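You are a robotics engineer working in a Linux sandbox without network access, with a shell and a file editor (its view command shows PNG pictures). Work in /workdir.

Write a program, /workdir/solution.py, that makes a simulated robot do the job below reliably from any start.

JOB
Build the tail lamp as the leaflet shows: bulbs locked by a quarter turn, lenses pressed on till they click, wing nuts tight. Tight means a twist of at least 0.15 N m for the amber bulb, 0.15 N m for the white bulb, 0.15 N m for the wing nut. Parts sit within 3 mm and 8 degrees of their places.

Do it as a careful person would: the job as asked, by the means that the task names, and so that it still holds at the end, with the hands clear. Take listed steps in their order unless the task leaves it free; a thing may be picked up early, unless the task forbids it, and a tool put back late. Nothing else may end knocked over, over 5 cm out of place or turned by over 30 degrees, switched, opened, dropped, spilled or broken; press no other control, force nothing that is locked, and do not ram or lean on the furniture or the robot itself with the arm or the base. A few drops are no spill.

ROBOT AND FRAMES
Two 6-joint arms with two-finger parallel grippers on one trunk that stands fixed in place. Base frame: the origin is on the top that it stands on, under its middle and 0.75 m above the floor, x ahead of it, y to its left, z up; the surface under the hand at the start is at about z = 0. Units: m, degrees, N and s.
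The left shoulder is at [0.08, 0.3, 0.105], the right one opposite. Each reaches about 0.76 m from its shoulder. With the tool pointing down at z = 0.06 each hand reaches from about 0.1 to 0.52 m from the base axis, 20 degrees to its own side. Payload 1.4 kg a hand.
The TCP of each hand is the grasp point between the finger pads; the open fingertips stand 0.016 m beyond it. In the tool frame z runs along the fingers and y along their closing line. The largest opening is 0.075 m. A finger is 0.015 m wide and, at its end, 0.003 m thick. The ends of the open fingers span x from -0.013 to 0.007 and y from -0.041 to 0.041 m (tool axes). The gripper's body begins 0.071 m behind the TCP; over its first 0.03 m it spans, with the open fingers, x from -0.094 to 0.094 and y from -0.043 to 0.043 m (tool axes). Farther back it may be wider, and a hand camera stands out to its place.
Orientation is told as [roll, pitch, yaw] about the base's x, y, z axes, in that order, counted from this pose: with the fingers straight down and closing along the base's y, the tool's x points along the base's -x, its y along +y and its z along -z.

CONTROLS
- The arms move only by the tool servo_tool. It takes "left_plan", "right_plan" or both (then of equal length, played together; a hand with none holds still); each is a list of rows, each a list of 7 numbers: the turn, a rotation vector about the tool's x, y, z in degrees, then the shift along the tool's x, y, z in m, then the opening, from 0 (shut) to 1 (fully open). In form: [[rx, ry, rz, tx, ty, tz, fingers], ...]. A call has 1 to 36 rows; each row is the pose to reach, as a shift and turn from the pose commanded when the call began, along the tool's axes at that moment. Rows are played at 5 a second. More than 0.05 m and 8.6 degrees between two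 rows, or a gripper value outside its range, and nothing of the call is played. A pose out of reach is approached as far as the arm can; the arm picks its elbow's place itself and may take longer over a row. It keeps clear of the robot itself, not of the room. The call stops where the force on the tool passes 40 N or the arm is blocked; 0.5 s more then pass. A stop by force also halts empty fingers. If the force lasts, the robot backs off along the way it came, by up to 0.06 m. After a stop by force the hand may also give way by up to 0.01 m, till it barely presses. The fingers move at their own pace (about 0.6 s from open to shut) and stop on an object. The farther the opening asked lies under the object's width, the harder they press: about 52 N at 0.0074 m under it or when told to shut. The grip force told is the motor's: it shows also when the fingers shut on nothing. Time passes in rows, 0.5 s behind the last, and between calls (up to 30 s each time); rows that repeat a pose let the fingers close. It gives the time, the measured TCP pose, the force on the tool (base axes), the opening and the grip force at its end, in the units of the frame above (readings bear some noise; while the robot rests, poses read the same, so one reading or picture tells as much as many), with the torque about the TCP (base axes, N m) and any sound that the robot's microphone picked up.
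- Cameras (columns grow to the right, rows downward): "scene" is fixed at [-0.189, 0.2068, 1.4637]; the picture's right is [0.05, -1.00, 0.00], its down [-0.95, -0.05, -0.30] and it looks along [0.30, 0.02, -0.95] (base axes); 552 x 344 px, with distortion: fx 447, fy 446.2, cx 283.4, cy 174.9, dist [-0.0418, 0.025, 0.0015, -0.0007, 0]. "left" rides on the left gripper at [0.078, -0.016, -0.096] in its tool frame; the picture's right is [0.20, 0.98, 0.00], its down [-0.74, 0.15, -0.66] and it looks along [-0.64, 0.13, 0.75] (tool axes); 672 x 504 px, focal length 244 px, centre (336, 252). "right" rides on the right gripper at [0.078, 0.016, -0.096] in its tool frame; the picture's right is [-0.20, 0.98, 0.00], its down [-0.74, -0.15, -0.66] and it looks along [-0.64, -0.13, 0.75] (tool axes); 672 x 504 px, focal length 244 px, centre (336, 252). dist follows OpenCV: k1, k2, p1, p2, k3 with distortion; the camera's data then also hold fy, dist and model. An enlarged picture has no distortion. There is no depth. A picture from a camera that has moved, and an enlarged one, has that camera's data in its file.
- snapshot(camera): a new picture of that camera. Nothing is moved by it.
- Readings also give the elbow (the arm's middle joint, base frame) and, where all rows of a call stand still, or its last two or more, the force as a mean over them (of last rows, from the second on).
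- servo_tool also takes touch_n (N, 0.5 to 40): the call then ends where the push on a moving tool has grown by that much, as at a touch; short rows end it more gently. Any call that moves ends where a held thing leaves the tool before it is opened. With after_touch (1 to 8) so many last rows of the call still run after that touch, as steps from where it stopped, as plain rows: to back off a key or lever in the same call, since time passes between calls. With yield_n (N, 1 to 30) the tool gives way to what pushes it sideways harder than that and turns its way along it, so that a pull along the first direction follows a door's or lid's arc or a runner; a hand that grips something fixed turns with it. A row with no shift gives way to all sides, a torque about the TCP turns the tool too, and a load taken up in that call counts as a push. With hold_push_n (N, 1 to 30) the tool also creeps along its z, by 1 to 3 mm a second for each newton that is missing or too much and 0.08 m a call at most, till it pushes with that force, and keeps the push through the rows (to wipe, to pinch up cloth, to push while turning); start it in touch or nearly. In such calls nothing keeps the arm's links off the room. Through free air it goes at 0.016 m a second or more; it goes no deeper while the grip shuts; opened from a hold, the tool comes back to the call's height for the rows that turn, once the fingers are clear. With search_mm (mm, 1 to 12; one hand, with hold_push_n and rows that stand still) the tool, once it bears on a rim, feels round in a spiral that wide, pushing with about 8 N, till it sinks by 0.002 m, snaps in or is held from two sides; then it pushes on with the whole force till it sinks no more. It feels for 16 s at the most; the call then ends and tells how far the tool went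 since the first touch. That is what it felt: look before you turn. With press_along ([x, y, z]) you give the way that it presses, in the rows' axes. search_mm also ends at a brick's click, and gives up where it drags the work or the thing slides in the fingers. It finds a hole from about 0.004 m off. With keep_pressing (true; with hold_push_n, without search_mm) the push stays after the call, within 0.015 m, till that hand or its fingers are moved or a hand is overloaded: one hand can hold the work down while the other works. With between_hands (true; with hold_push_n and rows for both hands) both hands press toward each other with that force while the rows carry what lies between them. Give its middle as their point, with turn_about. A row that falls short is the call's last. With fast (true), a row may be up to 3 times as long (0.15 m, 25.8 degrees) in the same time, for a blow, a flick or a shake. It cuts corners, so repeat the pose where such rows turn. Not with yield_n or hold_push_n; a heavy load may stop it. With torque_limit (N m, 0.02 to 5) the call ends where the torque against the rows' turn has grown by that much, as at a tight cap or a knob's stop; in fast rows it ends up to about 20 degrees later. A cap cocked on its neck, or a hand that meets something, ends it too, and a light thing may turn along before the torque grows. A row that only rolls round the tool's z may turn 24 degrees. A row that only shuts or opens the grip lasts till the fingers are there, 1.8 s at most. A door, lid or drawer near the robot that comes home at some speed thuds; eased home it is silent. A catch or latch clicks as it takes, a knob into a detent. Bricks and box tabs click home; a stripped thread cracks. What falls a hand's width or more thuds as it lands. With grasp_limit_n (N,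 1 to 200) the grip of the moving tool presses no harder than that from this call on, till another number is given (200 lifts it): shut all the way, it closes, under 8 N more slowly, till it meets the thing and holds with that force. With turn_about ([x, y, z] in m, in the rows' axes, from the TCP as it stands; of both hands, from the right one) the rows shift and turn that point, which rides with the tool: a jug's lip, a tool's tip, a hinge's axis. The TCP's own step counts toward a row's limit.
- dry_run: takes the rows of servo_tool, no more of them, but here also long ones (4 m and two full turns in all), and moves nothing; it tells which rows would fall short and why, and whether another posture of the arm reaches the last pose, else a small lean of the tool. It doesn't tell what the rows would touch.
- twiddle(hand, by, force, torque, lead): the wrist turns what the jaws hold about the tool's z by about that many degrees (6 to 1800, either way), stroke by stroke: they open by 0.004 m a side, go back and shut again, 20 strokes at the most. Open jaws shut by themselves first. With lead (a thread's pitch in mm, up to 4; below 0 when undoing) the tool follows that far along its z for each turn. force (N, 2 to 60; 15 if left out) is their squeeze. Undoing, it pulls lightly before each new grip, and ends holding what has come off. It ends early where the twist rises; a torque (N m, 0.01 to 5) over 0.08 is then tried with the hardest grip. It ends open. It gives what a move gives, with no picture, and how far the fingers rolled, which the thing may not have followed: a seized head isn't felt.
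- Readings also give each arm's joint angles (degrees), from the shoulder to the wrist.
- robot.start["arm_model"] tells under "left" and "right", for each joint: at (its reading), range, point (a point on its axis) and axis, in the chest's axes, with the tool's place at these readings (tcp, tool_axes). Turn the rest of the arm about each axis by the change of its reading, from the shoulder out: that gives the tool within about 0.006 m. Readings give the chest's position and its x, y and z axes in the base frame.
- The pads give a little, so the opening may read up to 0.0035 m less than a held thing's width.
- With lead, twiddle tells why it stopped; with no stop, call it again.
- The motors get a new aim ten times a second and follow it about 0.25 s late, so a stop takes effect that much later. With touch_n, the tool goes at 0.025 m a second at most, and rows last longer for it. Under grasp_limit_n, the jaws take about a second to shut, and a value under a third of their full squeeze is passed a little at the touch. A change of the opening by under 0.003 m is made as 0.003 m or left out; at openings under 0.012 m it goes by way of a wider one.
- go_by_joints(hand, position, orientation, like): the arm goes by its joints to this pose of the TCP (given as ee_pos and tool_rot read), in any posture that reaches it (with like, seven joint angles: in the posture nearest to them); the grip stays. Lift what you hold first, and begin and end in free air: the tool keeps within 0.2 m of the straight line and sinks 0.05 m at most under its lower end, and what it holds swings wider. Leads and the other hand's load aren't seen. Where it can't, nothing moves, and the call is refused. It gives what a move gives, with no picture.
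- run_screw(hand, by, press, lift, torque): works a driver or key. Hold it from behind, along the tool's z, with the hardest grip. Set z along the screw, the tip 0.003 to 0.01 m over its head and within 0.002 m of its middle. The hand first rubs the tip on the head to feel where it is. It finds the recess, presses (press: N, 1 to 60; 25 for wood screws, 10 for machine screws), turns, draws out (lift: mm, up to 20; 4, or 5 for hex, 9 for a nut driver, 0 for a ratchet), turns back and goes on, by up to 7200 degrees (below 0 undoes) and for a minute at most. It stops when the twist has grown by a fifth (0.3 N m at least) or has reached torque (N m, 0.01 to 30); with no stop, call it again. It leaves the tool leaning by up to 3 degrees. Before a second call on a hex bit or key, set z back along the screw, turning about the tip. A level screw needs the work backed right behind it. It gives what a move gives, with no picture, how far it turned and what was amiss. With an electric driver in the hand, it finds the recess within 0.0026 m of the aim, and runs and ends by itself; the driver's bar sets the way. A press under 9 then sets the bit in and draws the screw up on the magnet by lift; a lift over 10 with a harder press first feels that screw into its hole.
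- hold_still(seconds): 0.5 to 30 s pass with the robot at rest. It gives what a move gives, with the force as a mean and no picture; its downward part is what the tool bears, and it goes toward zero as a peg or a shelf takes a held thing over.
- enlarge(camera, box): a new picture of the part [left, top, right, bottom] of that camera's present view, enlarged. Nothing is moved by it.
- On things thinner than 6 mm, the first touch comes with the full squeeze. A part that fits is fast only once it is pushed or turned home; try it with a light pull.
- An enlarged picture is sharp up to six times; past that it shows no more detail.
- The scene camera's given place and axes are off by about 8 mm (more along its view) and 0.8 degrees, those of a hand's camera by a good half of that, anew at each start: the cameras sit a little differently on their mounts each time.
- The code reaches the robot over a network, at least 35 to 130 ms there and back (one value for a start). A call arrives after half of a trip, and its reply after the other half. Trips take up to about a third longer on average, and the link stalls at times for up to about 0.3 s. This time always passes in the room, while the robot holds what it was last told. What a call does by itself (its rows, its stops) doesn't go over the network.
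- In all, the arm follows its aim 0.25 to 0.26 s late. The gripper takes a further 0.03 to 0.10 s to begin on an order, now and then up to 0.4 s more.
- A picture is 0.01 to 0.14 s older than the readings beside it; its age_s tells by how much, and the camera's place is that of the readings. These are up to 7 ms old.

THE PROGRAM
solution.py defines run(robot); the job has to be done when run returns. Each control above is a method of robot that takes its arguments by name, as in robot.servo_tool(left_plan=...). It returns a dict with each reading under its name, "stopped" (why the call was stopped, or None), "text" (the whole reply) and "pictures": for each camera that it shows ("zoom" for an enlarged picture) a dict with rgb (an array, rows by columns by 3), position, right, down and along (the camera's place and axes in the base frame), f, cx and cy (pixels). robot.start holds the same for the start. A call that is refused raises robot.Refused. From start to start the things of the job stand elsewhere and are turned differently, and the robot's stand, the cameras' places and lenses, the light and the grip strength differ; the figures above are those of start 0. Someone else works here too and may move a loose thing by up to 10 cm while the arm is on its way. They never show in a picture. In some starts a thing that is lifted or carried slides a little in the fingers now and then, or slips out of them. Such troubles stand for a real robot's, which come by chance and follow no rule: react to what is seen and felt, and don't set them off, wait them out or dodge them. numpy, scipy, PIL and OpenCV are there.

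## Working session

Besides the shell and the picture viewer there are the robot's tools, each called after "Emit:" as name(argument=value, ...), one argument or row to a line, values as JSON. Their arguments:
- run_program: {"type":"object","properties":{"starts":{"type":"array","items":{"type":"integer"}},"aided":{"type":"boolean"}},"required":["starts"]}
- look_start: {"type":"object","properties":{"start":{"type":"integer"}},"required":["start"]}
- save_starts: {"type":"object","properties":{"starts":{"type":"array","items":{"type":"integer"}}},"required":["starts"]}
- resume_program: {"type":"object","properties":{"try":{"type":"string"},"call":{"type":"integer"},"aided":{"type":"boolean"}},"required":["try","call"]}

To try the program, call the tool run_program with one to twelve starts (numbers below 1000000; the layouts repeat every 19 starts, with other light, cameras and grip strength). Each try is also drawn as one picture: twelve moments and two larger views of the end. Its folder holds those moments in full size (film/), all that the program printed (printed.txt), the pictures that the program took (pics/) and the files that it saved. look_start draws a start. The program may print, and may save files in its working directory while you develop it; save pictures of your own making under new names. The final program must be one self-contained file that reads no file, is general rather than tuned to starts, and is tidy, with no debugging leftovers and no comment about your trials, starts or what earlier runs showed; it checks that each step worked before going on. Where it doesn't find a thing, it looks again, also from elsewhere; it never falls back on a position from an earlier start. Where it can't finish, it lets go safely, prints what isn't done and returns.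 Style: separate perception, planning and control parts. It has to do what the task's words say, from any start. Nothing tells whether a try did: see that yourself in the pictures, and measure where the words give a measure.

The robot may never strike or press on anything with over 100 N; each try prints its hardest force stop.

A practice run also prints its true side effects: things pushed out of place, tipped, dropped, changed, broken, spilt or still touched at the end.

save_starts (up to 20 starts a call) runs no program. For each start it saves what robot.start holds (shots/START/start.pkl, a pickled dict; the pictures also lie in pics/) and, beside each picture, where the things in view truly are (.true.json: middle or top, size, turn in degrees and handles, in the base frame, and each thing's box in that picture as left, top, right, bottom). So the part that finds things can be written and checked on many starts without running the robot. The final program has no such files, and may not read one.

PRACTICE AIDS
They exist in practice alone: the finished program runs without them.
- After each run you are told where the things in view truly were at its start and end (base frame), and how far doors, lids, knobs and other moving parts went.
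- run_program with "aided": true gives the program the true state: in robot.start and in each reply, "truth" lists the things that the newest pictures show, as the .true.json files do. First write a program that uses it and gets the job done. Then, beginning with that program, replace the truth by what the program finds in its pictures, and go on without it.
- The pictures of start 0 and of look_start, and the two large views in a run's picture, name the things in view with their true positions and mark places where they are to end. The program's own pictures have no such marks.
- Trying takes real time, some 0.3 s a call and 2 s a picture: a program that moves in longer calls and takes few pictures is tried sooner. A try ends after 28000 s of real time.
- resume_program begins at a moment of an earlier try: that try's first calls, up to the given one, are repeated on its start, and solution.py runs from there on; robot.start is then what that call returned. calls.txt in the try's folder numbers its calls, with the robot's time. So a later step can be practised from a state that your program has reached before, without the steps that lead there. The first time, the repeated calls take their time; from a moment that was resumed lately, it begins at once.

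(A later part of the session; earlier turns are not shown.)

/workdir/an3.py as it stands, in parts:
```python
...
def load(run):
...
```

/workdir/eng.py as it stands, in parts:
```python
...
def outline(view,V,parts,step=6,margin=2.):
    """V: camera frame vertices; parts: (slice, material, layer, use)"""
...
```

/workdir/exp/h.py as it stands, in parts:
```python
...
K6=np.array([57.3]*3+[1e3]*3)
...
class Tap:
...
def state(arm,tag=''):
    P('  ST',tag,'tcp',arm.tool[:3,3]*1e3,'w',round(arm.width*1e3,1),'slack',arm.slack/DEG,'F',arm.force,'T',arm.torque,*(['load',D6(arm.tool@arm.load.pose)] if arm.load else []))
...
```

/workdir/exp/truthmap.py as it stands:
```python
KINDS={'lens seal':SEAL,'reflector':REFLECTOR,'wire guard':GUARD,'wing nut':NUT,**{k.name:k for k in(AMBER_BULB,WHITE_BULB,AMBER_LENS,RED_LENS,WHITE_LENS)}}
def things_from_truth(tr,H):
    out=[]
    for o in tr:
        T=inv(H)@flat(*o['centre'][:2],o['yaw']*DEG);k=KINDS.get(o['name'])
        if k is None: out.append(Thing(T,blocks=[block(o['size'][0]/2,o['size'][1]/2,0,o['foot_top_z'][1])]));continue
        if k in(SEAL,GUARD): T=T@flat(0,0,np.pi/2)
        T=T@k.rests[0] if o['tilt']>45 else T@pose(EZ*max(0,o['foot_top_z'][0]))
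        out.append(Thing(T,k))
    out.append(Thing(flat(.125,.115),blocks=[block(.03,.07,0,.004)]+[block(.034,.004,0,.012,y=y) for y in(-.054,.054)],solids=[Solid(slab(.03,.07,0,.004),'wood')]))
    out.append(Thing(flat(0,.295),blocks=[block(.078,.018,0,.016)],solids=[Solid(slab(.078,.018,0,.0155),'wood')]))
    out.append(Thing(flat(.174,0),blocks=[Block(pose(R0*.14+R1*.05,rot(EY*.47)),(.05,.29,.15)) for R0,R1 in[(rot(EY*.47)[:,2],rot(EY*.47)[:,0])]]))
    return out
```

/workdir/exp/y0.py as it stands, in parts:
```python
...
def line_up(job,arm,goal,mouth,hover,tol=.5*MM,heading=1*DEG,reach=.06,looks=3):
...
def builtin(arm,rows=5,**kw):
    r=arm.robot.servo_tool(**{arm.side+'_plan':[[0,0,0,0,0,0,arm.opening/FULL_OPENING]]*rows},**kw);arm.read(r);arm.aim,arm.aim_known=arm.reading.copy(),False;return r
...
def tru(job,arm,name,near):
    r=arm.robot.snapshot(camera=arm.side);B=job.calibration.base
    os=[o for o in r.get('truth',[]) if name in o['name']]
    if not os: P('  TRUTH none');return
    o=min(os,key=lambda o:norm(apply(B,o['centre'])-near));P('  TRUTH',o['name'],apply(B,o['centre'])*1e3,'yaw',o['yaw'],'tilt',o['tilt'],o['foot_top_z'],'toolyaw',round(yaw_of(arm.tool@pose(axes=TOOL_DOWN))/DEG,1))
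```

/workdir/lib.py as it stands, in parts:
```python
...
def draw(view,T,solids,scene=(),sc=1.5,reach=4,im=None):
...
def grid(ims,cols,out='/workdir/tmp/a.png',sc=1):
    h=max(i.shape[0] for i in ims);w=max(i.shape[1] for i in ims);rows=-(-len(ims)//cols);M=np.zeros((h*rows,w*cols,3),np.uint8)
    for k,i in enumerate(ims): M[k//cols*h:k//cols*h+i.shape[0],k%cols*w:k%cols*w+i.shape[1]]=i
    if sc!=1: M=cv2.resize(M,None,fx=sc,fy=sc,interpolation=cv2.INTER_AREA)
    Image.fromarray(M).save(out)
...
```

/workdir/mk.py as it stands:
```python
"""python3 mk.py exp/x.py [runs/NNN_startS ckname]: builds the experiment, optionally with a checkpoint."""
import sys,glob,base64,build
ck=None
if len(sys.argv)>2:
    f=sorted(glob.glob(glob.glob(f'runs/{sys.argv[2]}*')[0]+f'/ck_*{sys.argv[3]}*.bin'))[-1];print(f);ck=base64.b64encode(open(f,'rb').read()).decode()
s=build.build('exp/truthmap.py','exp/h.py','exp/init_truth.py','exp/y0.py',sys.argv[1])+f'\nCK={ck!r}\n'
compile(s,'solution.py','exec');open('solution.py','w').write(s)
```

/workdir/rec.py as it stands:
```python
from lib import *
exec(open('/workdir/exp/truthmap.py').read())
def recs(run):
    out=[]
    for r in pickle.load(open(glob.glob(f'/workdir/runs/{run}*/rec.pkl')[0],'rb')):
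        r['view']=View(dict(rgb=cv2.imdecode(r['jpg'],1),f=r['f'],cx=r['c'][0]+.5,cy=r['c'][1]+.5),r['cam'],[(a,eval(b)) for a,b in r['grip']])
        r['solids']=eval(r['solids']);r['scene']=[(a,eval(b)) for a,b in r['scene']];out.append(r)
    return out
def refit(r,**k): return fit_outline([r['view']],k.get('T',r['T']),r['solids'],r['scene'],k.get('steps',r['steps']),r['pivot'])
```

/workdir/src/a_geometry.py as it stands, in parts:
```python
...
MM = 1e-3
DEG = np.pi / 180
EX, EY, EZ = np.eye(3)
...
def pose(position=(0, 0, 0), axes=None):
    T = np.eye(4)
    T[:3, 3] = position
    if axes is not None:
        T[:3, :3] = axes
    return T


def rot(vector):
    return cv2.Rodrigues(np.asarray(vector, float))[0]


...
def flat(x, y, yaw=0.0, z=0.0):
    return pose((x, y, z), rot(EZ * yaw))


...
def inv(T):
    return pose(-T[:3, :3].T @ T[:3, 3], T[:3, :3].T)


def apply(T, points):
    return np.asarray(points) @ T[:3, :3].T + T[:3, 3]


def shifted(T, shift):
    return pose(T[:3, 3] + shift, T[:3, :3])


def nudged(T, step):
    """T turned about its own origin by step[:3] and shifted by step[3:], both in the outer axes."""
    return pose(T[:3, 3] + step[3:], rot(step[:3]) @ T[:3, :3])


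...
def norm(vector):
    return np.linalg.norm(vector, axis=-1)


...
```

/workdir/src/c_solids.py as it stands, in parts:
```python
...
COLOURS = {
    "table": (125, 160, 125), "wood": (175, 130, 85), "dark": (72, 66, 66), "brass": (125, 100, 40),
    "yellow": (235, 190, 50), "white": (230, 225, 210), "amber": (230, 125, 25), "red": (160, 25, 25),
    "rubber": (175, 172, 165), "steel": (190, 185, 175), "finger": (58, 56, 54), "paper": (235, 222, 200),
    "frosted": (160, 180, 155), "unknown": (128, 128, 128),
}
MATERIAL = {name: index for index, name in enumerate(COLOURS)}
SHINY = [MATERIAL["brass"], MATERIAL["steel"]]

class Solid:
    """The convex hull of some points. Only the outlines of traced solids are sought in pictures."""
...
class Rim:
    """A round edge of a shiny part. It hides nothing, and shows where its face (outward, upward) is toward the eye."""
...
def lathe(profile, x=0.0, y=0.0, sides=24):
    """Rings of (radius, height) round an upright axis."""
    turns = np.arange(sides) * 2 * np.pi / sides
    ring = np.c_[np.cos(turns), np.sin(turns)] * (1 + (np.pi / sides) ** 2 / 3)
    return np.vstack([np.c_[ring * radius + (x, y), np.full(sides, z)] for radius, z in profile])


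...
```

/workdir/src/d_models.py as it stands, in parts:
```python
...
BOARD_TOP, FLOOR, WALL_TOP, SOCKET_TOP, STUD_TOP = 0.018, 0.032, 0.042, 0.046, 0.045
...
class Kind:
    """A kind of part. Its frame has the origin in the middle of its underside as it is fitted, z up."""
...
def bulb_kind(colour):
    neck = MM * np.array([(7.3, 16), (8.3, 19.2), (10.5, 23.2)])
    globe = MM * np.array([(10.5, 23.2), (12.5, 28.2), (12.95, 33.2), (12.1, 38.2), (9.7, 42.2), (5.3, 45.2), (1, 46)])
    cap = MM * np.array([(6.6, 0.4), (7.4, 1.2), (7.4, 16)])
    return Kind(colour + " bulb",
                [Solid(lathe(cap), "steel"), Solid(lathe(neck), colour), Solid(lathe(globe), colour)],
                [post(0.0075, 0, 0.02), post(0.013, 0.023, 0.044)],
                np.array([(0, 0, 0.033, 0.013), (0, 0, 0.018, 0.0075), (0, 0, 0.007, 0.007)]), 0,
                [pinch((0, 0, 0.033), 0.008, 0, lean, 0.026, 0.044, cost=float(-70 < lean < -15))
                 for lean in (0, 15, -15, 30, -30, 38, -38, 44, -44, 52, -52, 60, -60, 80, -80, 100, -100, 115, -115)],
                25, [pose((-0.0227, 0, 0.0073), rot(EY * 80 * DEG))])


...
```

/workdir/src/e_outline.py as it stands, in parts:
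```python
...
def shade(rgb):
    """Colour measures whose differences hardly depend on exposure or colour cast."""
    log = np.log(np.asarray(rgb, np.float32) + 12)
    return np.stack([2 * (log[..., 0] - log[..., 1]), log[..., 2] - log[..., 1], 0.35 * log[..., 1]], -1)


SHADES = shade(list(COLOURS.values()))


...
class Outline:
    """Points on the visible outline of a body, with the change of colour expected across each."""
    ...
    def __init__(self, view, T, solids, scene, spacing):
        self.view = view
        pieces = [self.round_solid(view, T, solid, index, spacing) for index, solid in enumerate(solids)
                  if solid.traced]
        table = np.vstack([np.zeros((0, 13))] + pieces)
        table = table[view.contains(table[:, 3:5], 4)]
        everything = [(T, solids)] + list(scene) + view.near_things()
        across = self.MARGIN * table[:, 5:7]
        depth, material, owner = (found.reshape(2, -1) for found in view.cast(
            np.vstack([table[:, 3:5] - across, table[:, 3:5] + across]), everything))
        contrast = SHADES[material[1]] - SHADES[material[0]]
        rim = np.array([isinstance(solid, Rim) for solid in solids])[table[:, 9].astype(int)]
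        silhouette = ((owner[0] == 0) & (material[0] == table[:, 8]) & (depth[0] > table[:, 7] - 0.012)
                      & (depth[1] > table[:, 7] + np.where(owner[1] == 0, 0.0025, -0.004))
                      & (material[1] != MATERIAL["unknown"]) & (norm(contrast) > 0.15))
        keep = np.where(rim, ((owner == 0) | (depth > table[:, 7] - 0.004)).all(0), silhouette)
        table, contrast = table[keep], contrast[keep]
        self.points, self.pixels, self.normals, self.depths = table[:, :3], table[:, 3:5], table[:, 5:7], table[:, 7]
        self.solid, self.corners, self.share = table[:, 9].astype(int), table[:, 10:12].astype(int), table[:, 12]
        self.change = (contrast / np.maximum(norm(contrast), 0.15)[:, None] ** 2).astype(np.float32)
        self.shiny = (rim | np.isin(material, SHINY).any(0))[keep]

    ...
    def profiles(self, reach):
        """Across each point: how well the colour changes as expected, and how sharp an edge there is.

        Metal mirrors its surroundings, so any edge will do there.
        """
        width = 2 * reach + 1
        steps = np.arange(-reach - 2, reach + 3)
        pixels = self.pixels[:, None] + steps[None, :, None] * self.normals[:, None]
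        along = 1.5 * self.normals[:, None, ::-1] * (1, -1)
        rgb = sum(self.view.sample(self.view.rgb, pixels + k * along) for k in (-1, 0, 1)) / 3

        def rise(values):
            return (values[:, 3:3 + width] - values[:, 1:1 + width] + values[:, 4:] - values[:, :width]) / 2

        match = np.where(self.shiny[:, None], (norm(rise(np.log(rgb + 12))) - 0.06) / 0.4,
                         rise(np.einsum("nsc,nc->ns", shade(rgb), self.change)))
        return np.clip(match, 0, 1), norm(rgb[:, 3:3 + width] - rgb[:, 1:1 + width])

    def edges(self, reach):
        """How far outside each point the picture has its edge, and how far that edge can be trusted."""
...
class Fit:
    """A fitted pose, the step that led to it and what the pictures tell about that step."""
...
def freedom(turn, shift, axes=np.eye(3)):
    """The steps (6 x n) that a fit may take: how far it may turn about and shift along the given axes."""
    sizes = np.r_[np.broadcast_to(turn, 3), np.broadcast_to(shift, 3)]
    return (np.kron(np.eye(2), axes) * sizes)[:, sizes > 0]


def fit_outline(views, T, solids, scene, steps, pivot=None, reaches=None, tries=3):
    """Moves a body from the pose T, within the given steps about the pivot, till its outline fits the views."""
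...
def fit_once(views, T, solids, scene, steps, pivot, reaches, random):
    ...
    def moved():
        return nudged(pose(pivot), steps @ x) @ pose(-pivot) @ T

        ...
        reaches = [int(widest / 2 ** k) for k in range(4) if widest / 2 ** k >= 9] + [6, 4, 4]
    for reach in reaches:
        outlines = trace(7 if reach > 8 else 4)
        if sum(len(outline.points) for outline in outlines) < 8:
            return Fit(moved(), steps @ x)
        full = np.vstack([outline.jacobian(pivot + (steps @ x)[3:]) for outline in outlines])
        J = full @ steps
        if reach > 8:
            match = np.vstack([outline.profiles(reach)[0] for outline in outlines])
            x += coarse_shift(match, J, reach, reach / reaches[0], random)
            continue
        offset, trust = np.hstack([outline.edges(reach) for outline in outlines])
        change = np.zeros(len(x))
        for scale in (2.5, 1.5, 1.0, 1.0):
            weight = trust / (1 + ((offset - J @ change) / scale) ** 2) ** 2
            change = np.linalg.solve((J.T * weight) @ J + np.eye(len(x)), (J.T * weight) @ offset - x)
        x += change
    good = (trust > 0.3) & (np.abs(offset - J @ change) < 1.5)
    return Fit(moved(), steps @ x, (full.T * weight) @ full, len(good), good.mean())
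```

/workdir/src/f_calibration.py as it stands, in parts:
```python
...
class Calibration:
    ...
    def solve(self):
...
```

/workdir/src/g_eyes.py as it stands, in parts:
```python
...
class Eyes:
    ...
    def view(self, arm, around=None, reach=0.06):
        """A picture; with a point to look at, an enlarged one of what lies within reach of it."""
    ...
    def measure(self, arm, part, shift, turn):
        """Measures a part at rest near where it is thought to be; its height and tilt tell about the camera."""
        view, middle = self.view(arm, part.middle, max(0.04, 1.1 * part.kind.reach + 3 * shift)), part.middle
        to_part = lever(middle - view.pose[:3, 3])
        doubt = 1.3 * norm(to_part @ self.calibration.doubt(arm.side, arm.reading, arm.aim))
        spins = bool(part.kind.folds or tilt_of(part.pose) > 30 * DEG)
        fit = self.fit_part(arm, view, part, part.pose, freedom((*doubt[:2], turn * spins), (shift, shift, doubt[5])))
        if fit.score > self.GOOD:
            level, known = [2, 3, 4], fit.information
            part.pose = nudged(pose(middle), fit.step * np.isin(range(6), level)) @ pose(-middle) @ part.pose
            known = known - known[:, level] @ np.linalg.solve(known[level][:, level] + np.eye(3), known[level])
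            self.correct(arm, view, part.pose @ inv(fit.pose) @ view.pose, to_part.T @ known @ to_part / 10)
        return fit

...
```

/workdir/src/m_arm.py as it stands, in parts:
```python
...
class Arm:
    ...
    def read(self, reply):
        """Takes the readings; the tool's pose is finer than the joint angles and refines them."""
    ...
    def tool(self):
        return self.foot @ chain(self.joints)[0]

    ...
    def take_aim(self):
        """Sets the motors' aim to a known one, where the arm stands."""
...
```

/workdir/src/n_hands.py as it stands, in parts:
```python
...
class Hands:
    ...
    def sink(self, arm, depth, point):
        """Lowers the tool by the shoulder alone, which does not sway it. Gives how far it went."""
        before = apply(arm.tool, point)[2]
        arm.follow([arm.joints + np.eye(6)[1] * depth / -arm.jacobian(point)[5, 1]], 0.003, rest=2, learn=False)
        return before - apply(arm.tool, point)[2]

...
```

```bash
cd /workdir && cat runs/019*/out.txt | cut -c1-420 | grep -v "fit housing\|settle \|ST settled" | head -120
```

```text
 379  513.9   ST gripped tcp [ 0.47 61.27 75.89] w 24.6 slack [ 0.35 -0.14  0.18 -0.09  0.47 -0.16] F [ 1.2 -1.5  0.3] T [ 0.13  0.02 -0.01]
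 380  513.9   TRUTH amber bulb [ 0.61 59.63 58.  ] yaw 151.0 tilt 0 [0.036, 0.081] toolyaw -19.6
 381  516.6   ST turn tcp [-0.33 60.98 75.57] w 24.6 slack [-0.5   0.94 -1.06  0.54  1.22  1.12] F [-4.2  4.5  0.6] T [-0.05  0.09  0.04]
 382  516.6   TRUTH amber bulb [ 0.61 59.63 58.  ] yaw 131.0 tilt 0 [0.035, 0.081] toolyaw -39.5
 383  519.5   ST turn tcp [ 0.29 61.48 75.02] w 24.6 slack [-0.64 -1.42  1.3  -1.13  1.41  1.23] F [ 6.1 -4.8  3.2] T [0.   0.18 0.11]
 384  519.5   TRUTH amber bulb [ 0.61 59.63 58.  ] yaw 111.0 tilt 0 [0.035, 0.08] toolyaw -59.3
 385  522.0   ST turn tcp [ 0.37 61.5  74.66] w 24.6 slack [-0.62 -1.49  1.56 -1.35  1.56  1.21] F [ 5.7 -4.6  3.3] T [-0.18  0.08  0.06]
 386  522.0   TRUTH amber bulb [ 0.61 59.63 57.  ] yaw 91.0 tilt 0 [0.034, 0.08] toolyaw -79.3
 387  524.5   ST turn tcp [ 0.9  62.02 74.37] w 24.6 slack [-0.71 -1.3   1.45 -1.16  1.62  1.59] F [ 6.8 -7.6  3.7] T [0.09 0.35 0.19]
 388  524.5   TRUTH amber bulb [ 0.61 59.63 57.  ] yaw 71.0 tilt 0 [0.034, 0.08] toolyaw -98.9
 389  527.2   ST turn tcp [ 1.4  61.7  74.28] w 25.0 slack [-0.8  -1.39  1.57 -0.6   1.6   4.54] F [ 3.6 -5.2  3. ] T [-0.14 -0.04  0.63]
 390  527.2   TRUTH amber bulb [ 0.61 59.63 57.  ] yaw 62.0 tilt 0 [0.034, 0.08] toolyaw -115.8
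 391  530.3   ST turn tcp [ 4.16 63.81 74.08] w 24.6 slack [-0.85 -1.31  1.22 -0.43  0.85  2.75] F [ 4.7 -5.8  2.5] T [ 0.05 -0.06  0.4 ]
 392  530.3   TRUTH amber bulb [ 0.61 59.63 57.  ] yaw 62.0 tilt 0 [0.034, 0.08] toolyaw -137.6
 393  533.2   ST turn tcp [ 0.44 61.21 73.85] w 24.6 slack [-0.73 -1.19  1.11 -0.45 -0.93  3.25] F [ 5.4 -4.   2.1] T [-0.03  0.07  0.45]
 394  533.2   TRUTH amber bulb [ 0.61 59.63 57.  ] yaw 62.0 tilt 0 [0.034, 0.08] toolyaw -157.5
 397  537.5   ST hard tcp [ 1.28 61.31 74.08] w 24.6 slack [ 0.74 -1.36  1.07 -0.18  0.18  5.4 ] F [ 1.3 -7.   1.4] T [0.28 0.08 0.91]
 398  537.5   TRUTH amber bulb [ 0.61 59.63 57.  ] yaw 61.0 tilt 0 [0.034, 0.08] toolyaw -161.0
 399  539.8   ST hard tcp [ 0.41 62.11 73.77] w 24.2 slack [ 1.   -1.48  1.18  2.18  0.69  5.25] F [ 1.7 -7.8  1.6] T [ 0.08 -0.12  0.9 ]
 400  539.8   TRUTH amber bulb [ 0.61 59.63 57.  ] yaw 61.0 tilt 0 [0.034, 0.08] toolyaw -164.2
 402  543.1   ST pull tcp [ 0.38 60.86 73.72] w 24.2 slack [ 0.11 -0.93 -1.6  -0.76  1.13  0.35] F [-2.2  2.2 -5.4] T [0.02 0.02 0.07]
 403  543.1   TRUTH amber bulb [ 0.61 59.63 57.  ] yaw 62.0 tilt 0 [0.034, 0.08] toolyaw -163.7
 407  547.8   TRUTH amber bulb [ 0.61 59.63 57.  ] yaw 62.0 tilt 0 [0.034, 0.08] toolyaw -163.6
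 407  547.8 Traceback (most recent call last):
  File "solution.py", line 1671, in run
    experiment(job)
    ~~~~~~~~~~^^^^^
  File "solution.py", line 1750, in experiment
    at=np.array((0,y,.0355+.033+.008));T=over(job,arm,at,-20*DEG,.04);arm.grip(0,25);state(arm,'gripped');tru(job,arm,'bulb',at)
                                         ~~~~^^^^^^^^^^^^^^^^^^^^^^^^
  File "solution.py", line 1745, in over
    arm.opening=opening;T=pose(at,tool_axes(yaw));job.hands.travel_to(arm,shifted(T,EZ*.035))
                                                  ~~~~~~~~~~~~~~~~~~~^^^^^^^^^^^^^^^^^^^^^^^^
  File "solution.py", line 1487, in travel_to
    raise Trouble("the place is out of reach")
<run_path>.Trouble: the place is out of reach

 407  547.8 END
```

```bash
cd /workdir && python3 - <<'E'
def sub(f,a,b):
    s=open(f).read();assert a in s,(f,a);open(f,'w').write(s.replace(a,b))
sub('src/e_outline.py','''                      & (material[1] != MATERIAL["unknown"]) & (norm(contrast) > 0.15))''',
'''                      & ((norm(contrast) > 0.15) | np.isin(material[1], VARIED)))''')
sub('src/e_outline.py','self.shiny = (rim | np.isin(material, SHINY).any(0))[keep]','self.varied = (rim | np.isin(material, VARIED).any(0))[keep]')
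sub('src/e_outline.py','np.where(self.shiny[:, None]','np.where(self.varied[:, None]')
sub('src/e_outline.py','Metal mirrors its surroundings, so any edge will do there.','Beside metal, print or something unknown, any edge will do.')
sub('src/c_solids.py','SHINY = [MATERIAL["brass"], MATERIAL["steel"]]','VARIED = [MATERIAL[name] for name in ("brass", "steel", "paper", "unknown")]')
s=open('src/e_outline.py').read()
a=s.index('        offset, trust = np.hstack([outline.edges')
s=s[:a]+'''        offset, trust = np.hstack([outline.edges(reach) for outline in outlines])
        swell = np.hstack([0.2 + MODEL_ERROR * outline.view.focal / outline.depths for outline in outlines])
        J, full, change = np.c_[J, swell], np.c_[full, swell], np.zeros(len(x) + 1)
        for scale in (2.5, 1.5, 1.0, 1.0):
            weight = trust / (1 + ((offset - J @ change) / scale) ** 2) ** 2 / np.sqrt(1 + len(trust) / 20)
            change = np.linalg.solve((J.T * weight) @ J + np.eye(len(change)), (J.T * weight) @ offset - np.r_[x, 0])
        x += change[:-1]
    good = (trust > 0.3) & (np.abs(offset - J @ change) < 1.5)
    known = (full.T * weight) @ full
    known = known[:6, :6] - np.outer(known[6, :6], known[6, :6]) / (known[6, 6] + 1)
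    return Fit(moved(), steps @ x, known, len(good), good.mean())
'''
s=s.replace('''SHADES = shade(list(COLOURS.values()))''','''SHADES = shade(list(COLOURS.values()))
MODEL_ERROR = 0.05 * MM''')
open('src/e_outline.py','w').write(s)
sub('src/d_models.py','Solid(lathe(globe), colour)],','Solid(lathe(globe), colour),\n                 Rim(0.0074, 0.016, (1, 0))],')
sub('src/g_eyes.py','to_part.T @ known @ to_part / 10','to_part.T @ known @ to_part / 2')
E
cat > t12.py <<'E'
from rec import *
R=recs('018');ims=[]
for r in R:
    if 'bulb' in r['name'] and r['n'] in(179,182,237,240,253,256):
        fs=[];T=r['T'];pv=r['pivot']
        for y in np.arange(12)*30*DEG:
            T2=nudged(pose(pv),np.r_[0,0,y,0,0,0])@pose(-pv)@T
            fs.append(fit_outline([r['view']],T2,r['solids'],r['scene'],freedom((0,0,15*DEG),(.004,.004,.002)),pv,tries=1))
        f=max(fs,key=lambda f:f.score);print(r['n'],np.array([f.score for f in fs]),f.step*K6)
        ims.append(draw(r['view'],f.pose,r['solids'],r['scene'],1))
for r in R:
    if 'bulb' in r['name'] and r['n'] in(188,190,203,207,263,278) and r['steps'][0].max()>.01 or r['n'] in(235,373) and 'bulb' in r['name']:
        f=refit(r);print(r['n'],f.count,round(f.score,2),f.step*K6)
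        ims.append(draw(r['view'],f.pose,r['solids'],r['scene'],1))
grid(ims,4,sc=.6)
E
python3 t12.py
```

```text
179 [0.44 0.28 0.29 0.17 0.08 0.09 0.11 0.09 0.12 0.14 0.37 0.43] [ 0.    0.   -4.19  5.81 -1.57 -2.77]
182 [0.45 0.5  0.29 0.11 0.04 0.07 0.1  0.1  0.11 0.12 0.14 0.45] [  0.     0.   -25.22  -1.46   0.54  -0.94]
237 [0.71 0.71 0.24 0.11 0.03 0.17 0.11 0.13 0.12 0.2  0.21 0.69] [  0.     0.   -29.82   6.62  -3.12  -2.8 ]
240 [0.73 0.74 0.11 0.1  0.14 0.11 0.14 0.11 0.1  0.11 0.75 0.74] [ 0.    0.   59.93  2.13 -2.37 -1.89]
253 [0.49 0.29 0.3  0.11 0.17 0.16 0.14 0.12 0.17 0.09 0.22 0.48] [ 0.    0.   -7.91  1.83  0.79 -2.38]
256 [0.48 0.35 0.24 0.11 0.14 0.08 0.12 0.19 0.17 0.11 0.27 0.47] [  0.     0.   -10.17   2.69  -0.73  -1.23]
188 128 0.45 [-2.5   1.75  0.12  0.   -0.31 -0.5 ]
190 123 0.79 [ 3.2   5.48  0.91 -0.45  0.12  1.08]
203 126 0.81 [ 2.82  4.05  0.62  0.16  0.08 -0.02]
207 125 0.86 [ 2.99  4.02  0.71  0.73 -0.41  0.43]
235 124 0.3 [ 0.17 -0.09 -0.    0.3   2.18 -2.16]
263 128 0.77 [ 2.61  4.4  -0.02 -1.2   1.65 -0.58]
278 127 0.72 [ 1.49  4.7  -0.05  1.09 -0.36  0.11]
373 101 0.93 [ 0.34  0.28  0.02  0.01 -0.31  2.19]
```

View /workdir/tmp/a.png

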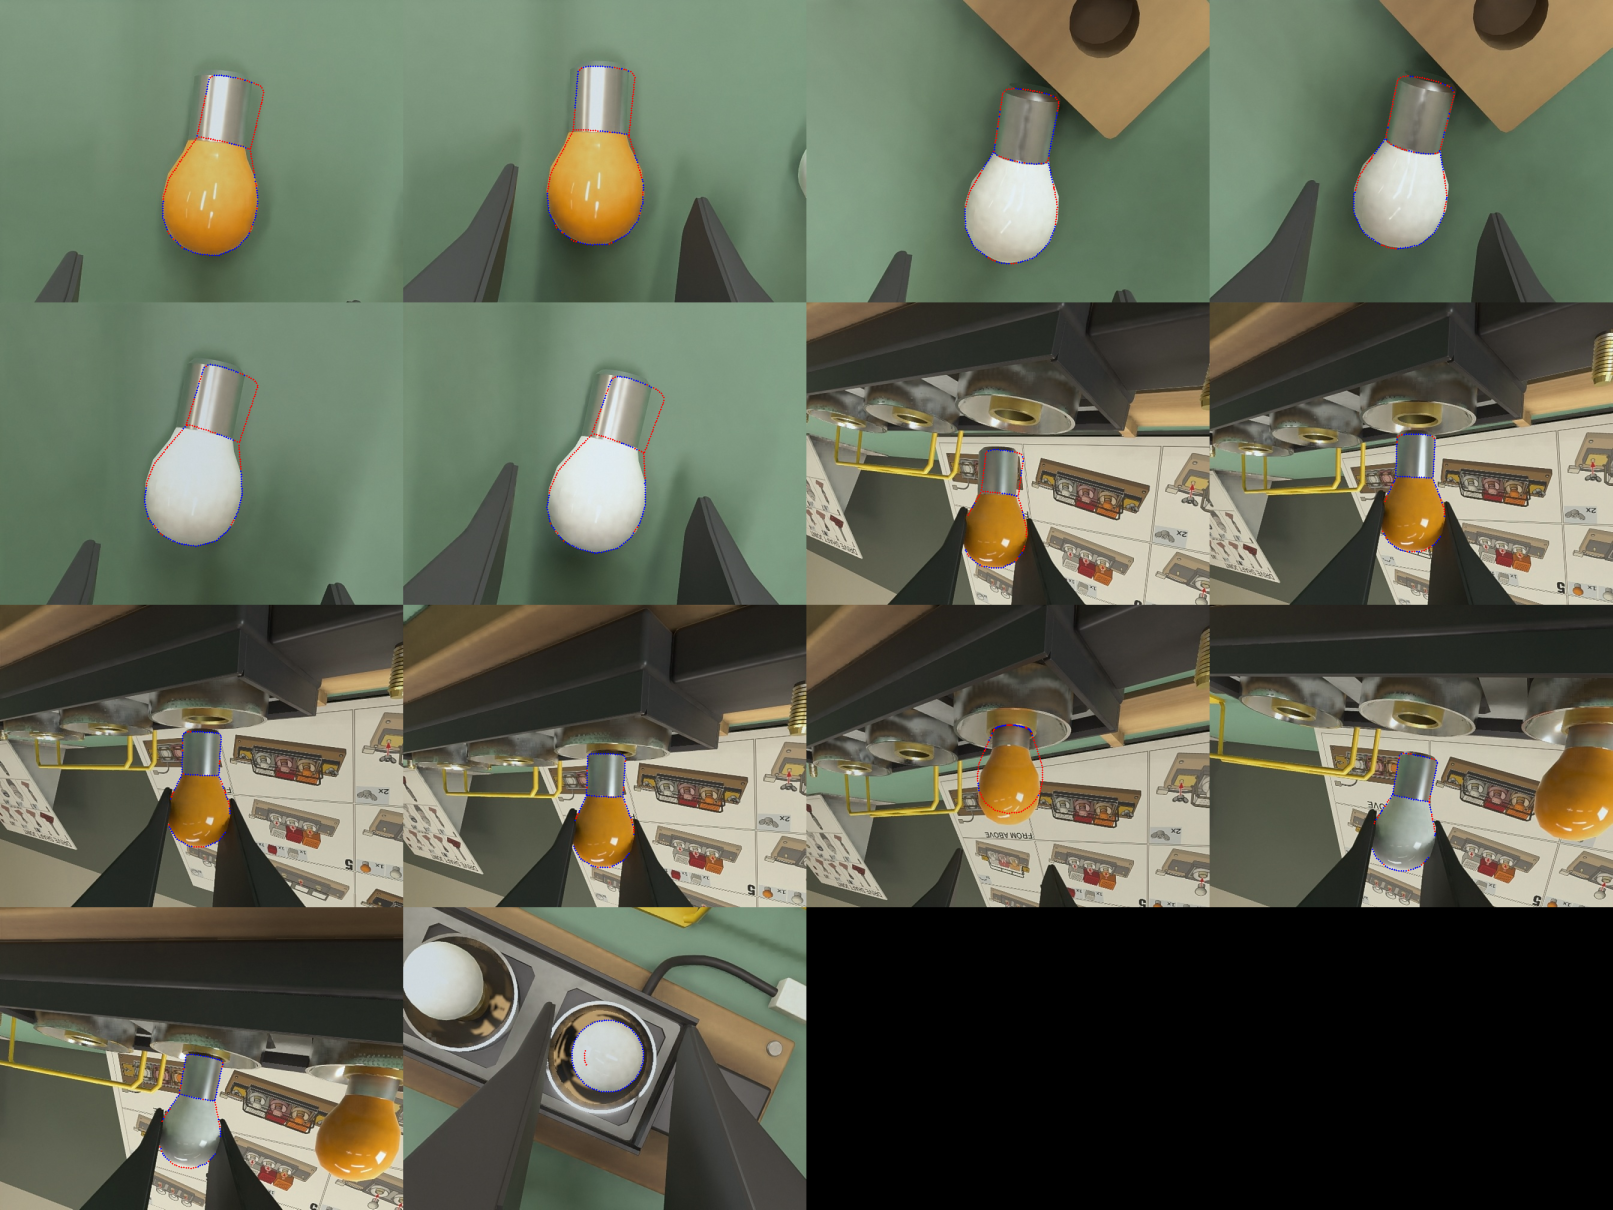

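```bash
cd /workdir && python3 - <<'E'
def sub(f,a,b):
    s=open(f).read();assert a in s,(f,a);open(f,'w').write(s.replace(a,b))
sub('src/d_models.py','''    return Kind(colour + " bulb",
                [Solid(lathe(cap), "steel"), Solid(lathe(neck), colour), Solid(lathe(globe), colour),
                 Rim(0.0074, 0.016, (1, 0))],''','''    glass = [Solid(lathe(neck), colour), Solid(lathe(globe), colour), Rim(0.0074, 0.016, (1, 0))]
    return Kind(colour + " bulb", glass + [Solid(lathe(cap), "steel", False)],''')
sub('src/d_models.py','25, [pose((-0.0227, 0, 0.0073), rot(EY * 80 * DEG))])','25, [pose((-0.0227, 0, 0.0073), rot(EY * 80 * DEG))], glass + [Solid(lathe(cap), "steel")])')
sub('src/e_outline.py','match = np.vstack([outline.profiles(reach)[0] for outline in outlines])','match = np.vstack([outline.profiles(reach)[0] / (1 + outline.varied[:, None]) for outline in outlines])\n            match = match.astype(np.float32)')
E
sed -i 's/^R=recs(.018.);ims=\[\]/R=recs("018");ims=[]\nfor r in R:\n    if "bulb" in r["name"]: r["solids"]=KINDS[r["name"].replace("_"," ")].looks(r["T"])/' t12.py; python3 t12.py
cat > exp/y6.py <<'E'
def experiment(job):
    H=job.hands;arm=job.arms['left'];goal=flat(0,0,-30*DEG,FLOOR+.0035);pt=arm.load.pose[:3,3]
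    for off in((0,0),(.003,0),(-.003,0),(0,.003),(0,-.003),(-.003,.003)):
        line_up(job,arm,shifted(goal,(*off,0)),.0105,.012,tol=.6*MM,heading=5*DEG,looks=1);tru(job,arm,'bulb',goal[:3,3]+EZ*.03)
        H.sink(arm,.007,pt);state(arm,'sunk');t=Tap.clock
        builtin(arm,5,hold_push_n=10,search_mm=5,press_along=(-EZ@arm.tool[:3,:3]).tolist());state(arm,'searched');tru(job,arm,'bulb',goal[:3,3]+EZ*.03)
        arm.robot.servo_tool(left_plan=[[0,0,0,*(EZ@arm.tool[:3,:3]*.008*k),0] for k in(1,2,3,4,5,5)]);arm.read(Tap.last);arm.take_aim();state(arm,'out')
E
python3 mk.py exp/y6.py 018 0260_held
```

```text
179 [0.69 0.69 0.35 0.12 0.01 0.07 0.07 0.   0.06 0.06 0.3  0.69] [ 0.    0.    2.99  4.2  -1.57 -2.31]
182 [0.7  0.66 0.67 0.35 0.14 0.17 0.17 0.2  0.07 0.24 0.7  0.72] [ 0.    0.   37.99 -2.09  0.28 -1.58]
237 [0.68 0.64 0.67 0.11 0.09 0.08 0.15 0.2  0.08 0.12 0.18 0.64] [ 0.    0.    0.27  5.5  -1.9  -0.45]
240 [0.71 0.7  0.39 0.13 0.11 0.08 0.1  0.06 0.2  0.11 0.46 0.72] [ 0.    0.   30.09  2.13 -2.41 -1.87]
253 [0.68 0.69 0.41 0.32 0.08 0.08 0.07 0.11 0.11 0.33 0.28 0.69] [  0.     0.   -29.88  -0.11   1.44  -0.63]
256 [0.69 0.63 0.33 0.35 0.2  0.08 0.07 0.07 0.07 0.17 0.43 0.68] [ 0.    0.   -2.12  0.78 -0.31 -0.32]
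188 129 0.45 [-3.19  1.45  0.11  0.06 -0.46 -0.47]
190 123 0.8 [ 3.72  6.12  1.   -0.92  0.5   1.16]
203 126 0.81 [ 2.83  4.09  0.61  0.16  0.08 -0.02]
207 125 0.87 [ 2.96  3.99  0.71  0.72 -0.4   0.44]
235 110 0.65 [ 0.04  0.16 -0.02  2.79 -0.17  2.49]
263 128 0.77 [ 2.61  4.4  -0.02 -1.21  1.65 -0.58]
278 127 0.72 [ 1.53  4.81 -0.04  1.04 -0.34  0.11]
373 101 0.93 [ 0.34  0.28  0.02  0.01 -0.31  2.19]
runs/018_start17/ck_0260_held.bin
```

View /workdir/tmp/a.png

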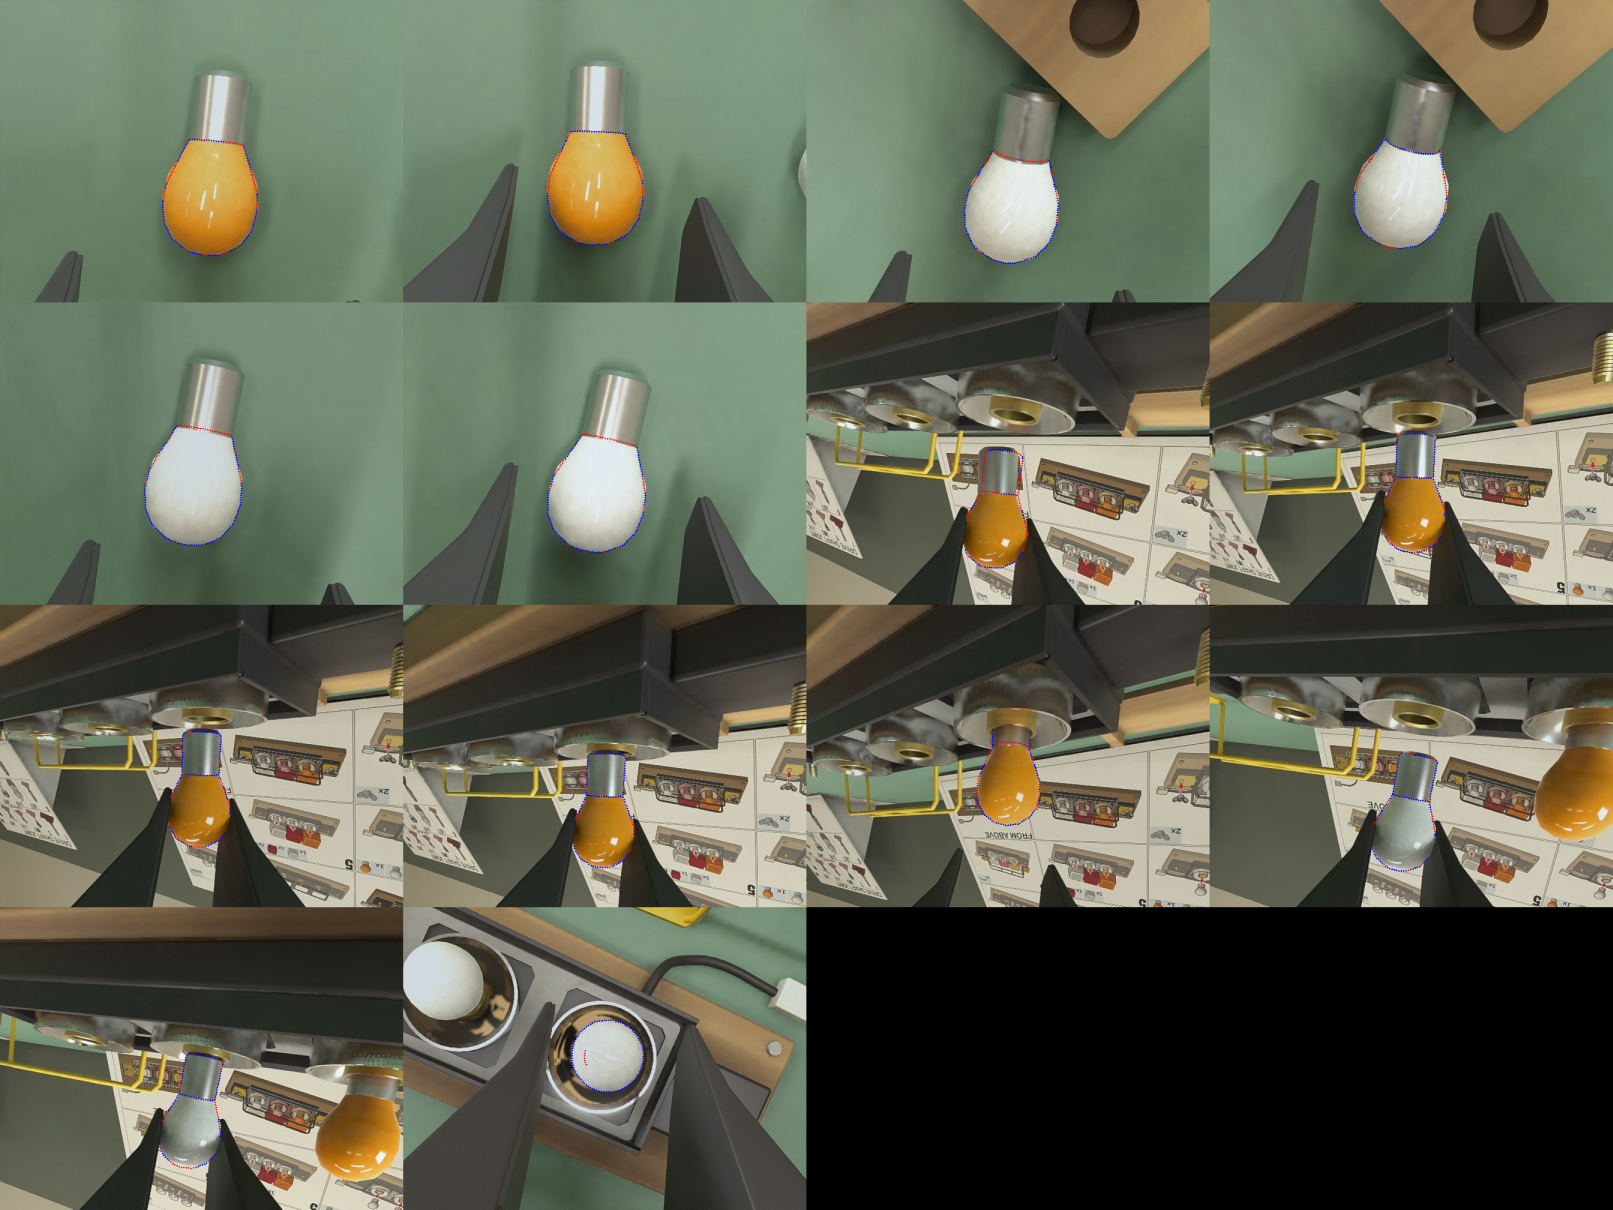

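```bash
cd /workdir && cat > t13.py <<'E'
from rec import *
R=[r for r in recs("018") if 'bulb' in r['name'] and r['n'] in(179,182,237,240,253,256,325,328)]
zs=np.array([16,19,22,25,28,31,34,37,40,42.5,44.5,45.6]);rs=np.interp(zs,[16,19.2,23.2,28.2,33.2,38.2,42.2,45.2,46],[7.3,8.3,10.5,12.5,12.95,12.1,9.7,5.3,1]);z0=16
def model(c): 
    pr=np.c_[rs,zs]*MM;pr[0,1]=z0*MM
    return [Solid(lathe(pr[k:k+2] if k<2 else np.vstack([pr[k:],[(.0005,.046)]]),sides=48),c) for k in range(3)]+[Rim(rs[0]*MM,z0*MM,(1,0)),Solid(lathe(MM*np.array([(6.6,.4),(7.4,1.2),(7.4,z0)])),'steel',False)]
for r in R:
    T=r['T'];pv=r['pivot'];so=model(r['name'][:5])
    r['T']=max((fit_outline([r['view']],nudged(pose(pv),np.r_[0,0,y,0,0,0])@pose(-pv)@T,so,r['scene'],freedom((0,0,15*DEG),(.004,.004,.002)),pv,tries=1) for y in(-.2,0,.2)),key=lambda f:f.score).pose
for it in range(4):
    Z=[];E=[];rim=[];sc=[]
    for r in R:
        so=model(r['name'][:5]);f=fit_outline([r['view']],r['T'],so,r['scene'],freedom((0,0,1*DEG),(.001,.001,.001)),apply(r['T'],EZ*.025),[6,4,4]);r['T']=f.pose;sc.append(f.score)
        o=Outline(r['view'],f.pose,so,r['scene'],2);d,w=o.edges(6);d=d*o.depths/r['view'].focal*1e3;L=apply(inv(f.pose),o.points)*1e3
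        k=(o.solid<3)&(w>.5);Z+=list(L[k,2]);E+=list(d[k]);rim.append(np.median(d[o.solid==3]))
    Z,E=np.array(Z),np.array(E);e=np.array([np.median(E[np.abs(Z-z)<1.2]) for z in zs]);print(np.array(sc),'rim',np.array(rim));print(e);rs=rs+np.nan_to_num(e)
print(np.c_[rs,zs].T,[round(float(np.sqrt(169-(z-33)**2)),2) for z in zs[2:]])
E
python3 t13.py
```

```text
[0.6  0.65 0.79 0.79 0.77 0.77 0.76 0.76] rim [-0.16 -0.03  0.8   0.84 -0.78 -0.77 -0.5  -0.62]
[-0.03  0.02  0.04  0.38  0.07  0.14 -0.02  0.04 -0.07  0.03 -0.03 -0.04]
[0.71 0.72 0.85 0.84 0.83 0.84 0.82 0.76] rim [-0.18 -0.02  0.76  0.75 -0.72 -0.72 -0.45 -0.56]
[ 0.01  0.03 -0.01  0.12 -0.02  0.01 -0.02  0.   -0.04  0.01 -0.04 -0.04]
[0.8  0.72 0.85 0.84 0.83 0.84 0.83 0.77] rim [-0.44 -0.02  0.71  0.69 -0.66 -0.66 -0.41 -0.52]
[ 0.02  0.02  0.02  0.04 -0.    0.02  0.    0.01 -0.02  0.01 -0.02 -0.02]
[0.82 0.72 0.84 0.84 0.83 0.84 0.82 0.78] rim [-0.53 -0.02  0.67  0.64 -0.63 -0.63 -0.39 -0.56]
[ 0.02  0.02  0.02 -0.01  0.01  0.02  0.01  0.01 -0.01  0.01 -0.03 -0.03]
[[ 7.32  8.33  9.92 11.76 12.48 12.94 12.78 12.36 10.88  9.32  6.2   3.02]
 [16.   19.   22.   25.   28.   31.   34.   37.   40.   42.5  44.5  45.6 ]] [6.93, 10.25, 12.0, 12.85, 12.96, 12.37, 10.95, 8.87, 6.06, 3.2]
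```

Emit:
resume_program(
  try="018_start17",
  call=260,
  aided=true,
)

```text
start 17: the program ran to its end; ended at 544 s after 79 calls; force stops 2, the hardest at 40 N; side effects: tl bulb2 is still touched; picture: runs/020_start17/film.png
truly, at the start (base frame, m): lens seal middle [0.455, 0.095, 0.014], turned -90.0 degrees; reflector middle [0.127, -0.094, 0.007], turned -162.0 degrees; reflector middle [0.479, 0.256, 0.007], turned -113.0 degrees; reflector middle [0.141, -0.012, 0.007], turned 15.0 degrees; wire guard middle [0.435, -0.196, 0.032], turned -86.0 degrees; amber bulb middle [0.243, 0.372, 0.011], turned 152.0 degrees; white bulb middle [0.322, 0.373, 0.011], turned 46.0 degrees; white bulb middle [0.398, 0.233, 0.011], turned -179.0 degrees; amber lens middle [0.305, -0.319, 0.026], turned -134.0 degrees; red lens middle [0.317, -0.466, 0.026], turned -62.0 degrees; white lens middle [0.194, -0.177, 0.026], turned -82.0 degrees; wing nut middle [0.254, -0.049, 0.009], turned -77.0 degrees; wing nut middle [0.209, -0.054, 0.007], turned 27.0 degrees; slider block middle [0.42, -0.545, 0.009], turned -90.0 degrees; slider block middle [0.36, -0.545, 0.009], turned -90.0 degrees; cross pin middle [0.281, -0.545, 0.015], turned -90.0 degrees
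truly, at the end (base frame, m): lens seal middle [0.329, -0.019, 0.034], turned -90.0 degrees; reflector middle [0.33, -0.02, 0.039], turned 105.0 degrees; reflector middle [0.33, -0.082, 0.039], turned -150.0 degrees; reflector middle [0.33, 0.042, 0.039], turned 45.0 degrees; wire guard middle [0.435, -0.196, 0.032], turned -86.0 degrees; amber bulb middle [0.33, 0.042, 0.058], turned 152.0 degrees; white bulb middle [0.322, 0.373, 0.011], turned 46.0 degrees; white bulb middle [0.325, -0.015, 0.104], turned 166.0 degrees; amber lens middle [0.305, -0.319, 0.026], turned -134.0 degrees; red lens middle [0.317, -0.466, 0.026], turned -62.0 degrees; white lens middle [0.194, -0.177, 0.026], turned -82.0 degrees; wing nut middle [0.254, -0.049, 0.009], turned -77.0 degrees; wing nut middle [0.209, -0.054, 0.007], turned 27.0 degrees; cross pin middle [0.281, -0.545, 0.015], turned -90.0 degrees; tail lamp leaflet middle [0.605, -0.008, 0.133], turned -88.0 degrees; slider block middle [0.36, -0.545, 0.009], turned -90.0 degrees
```

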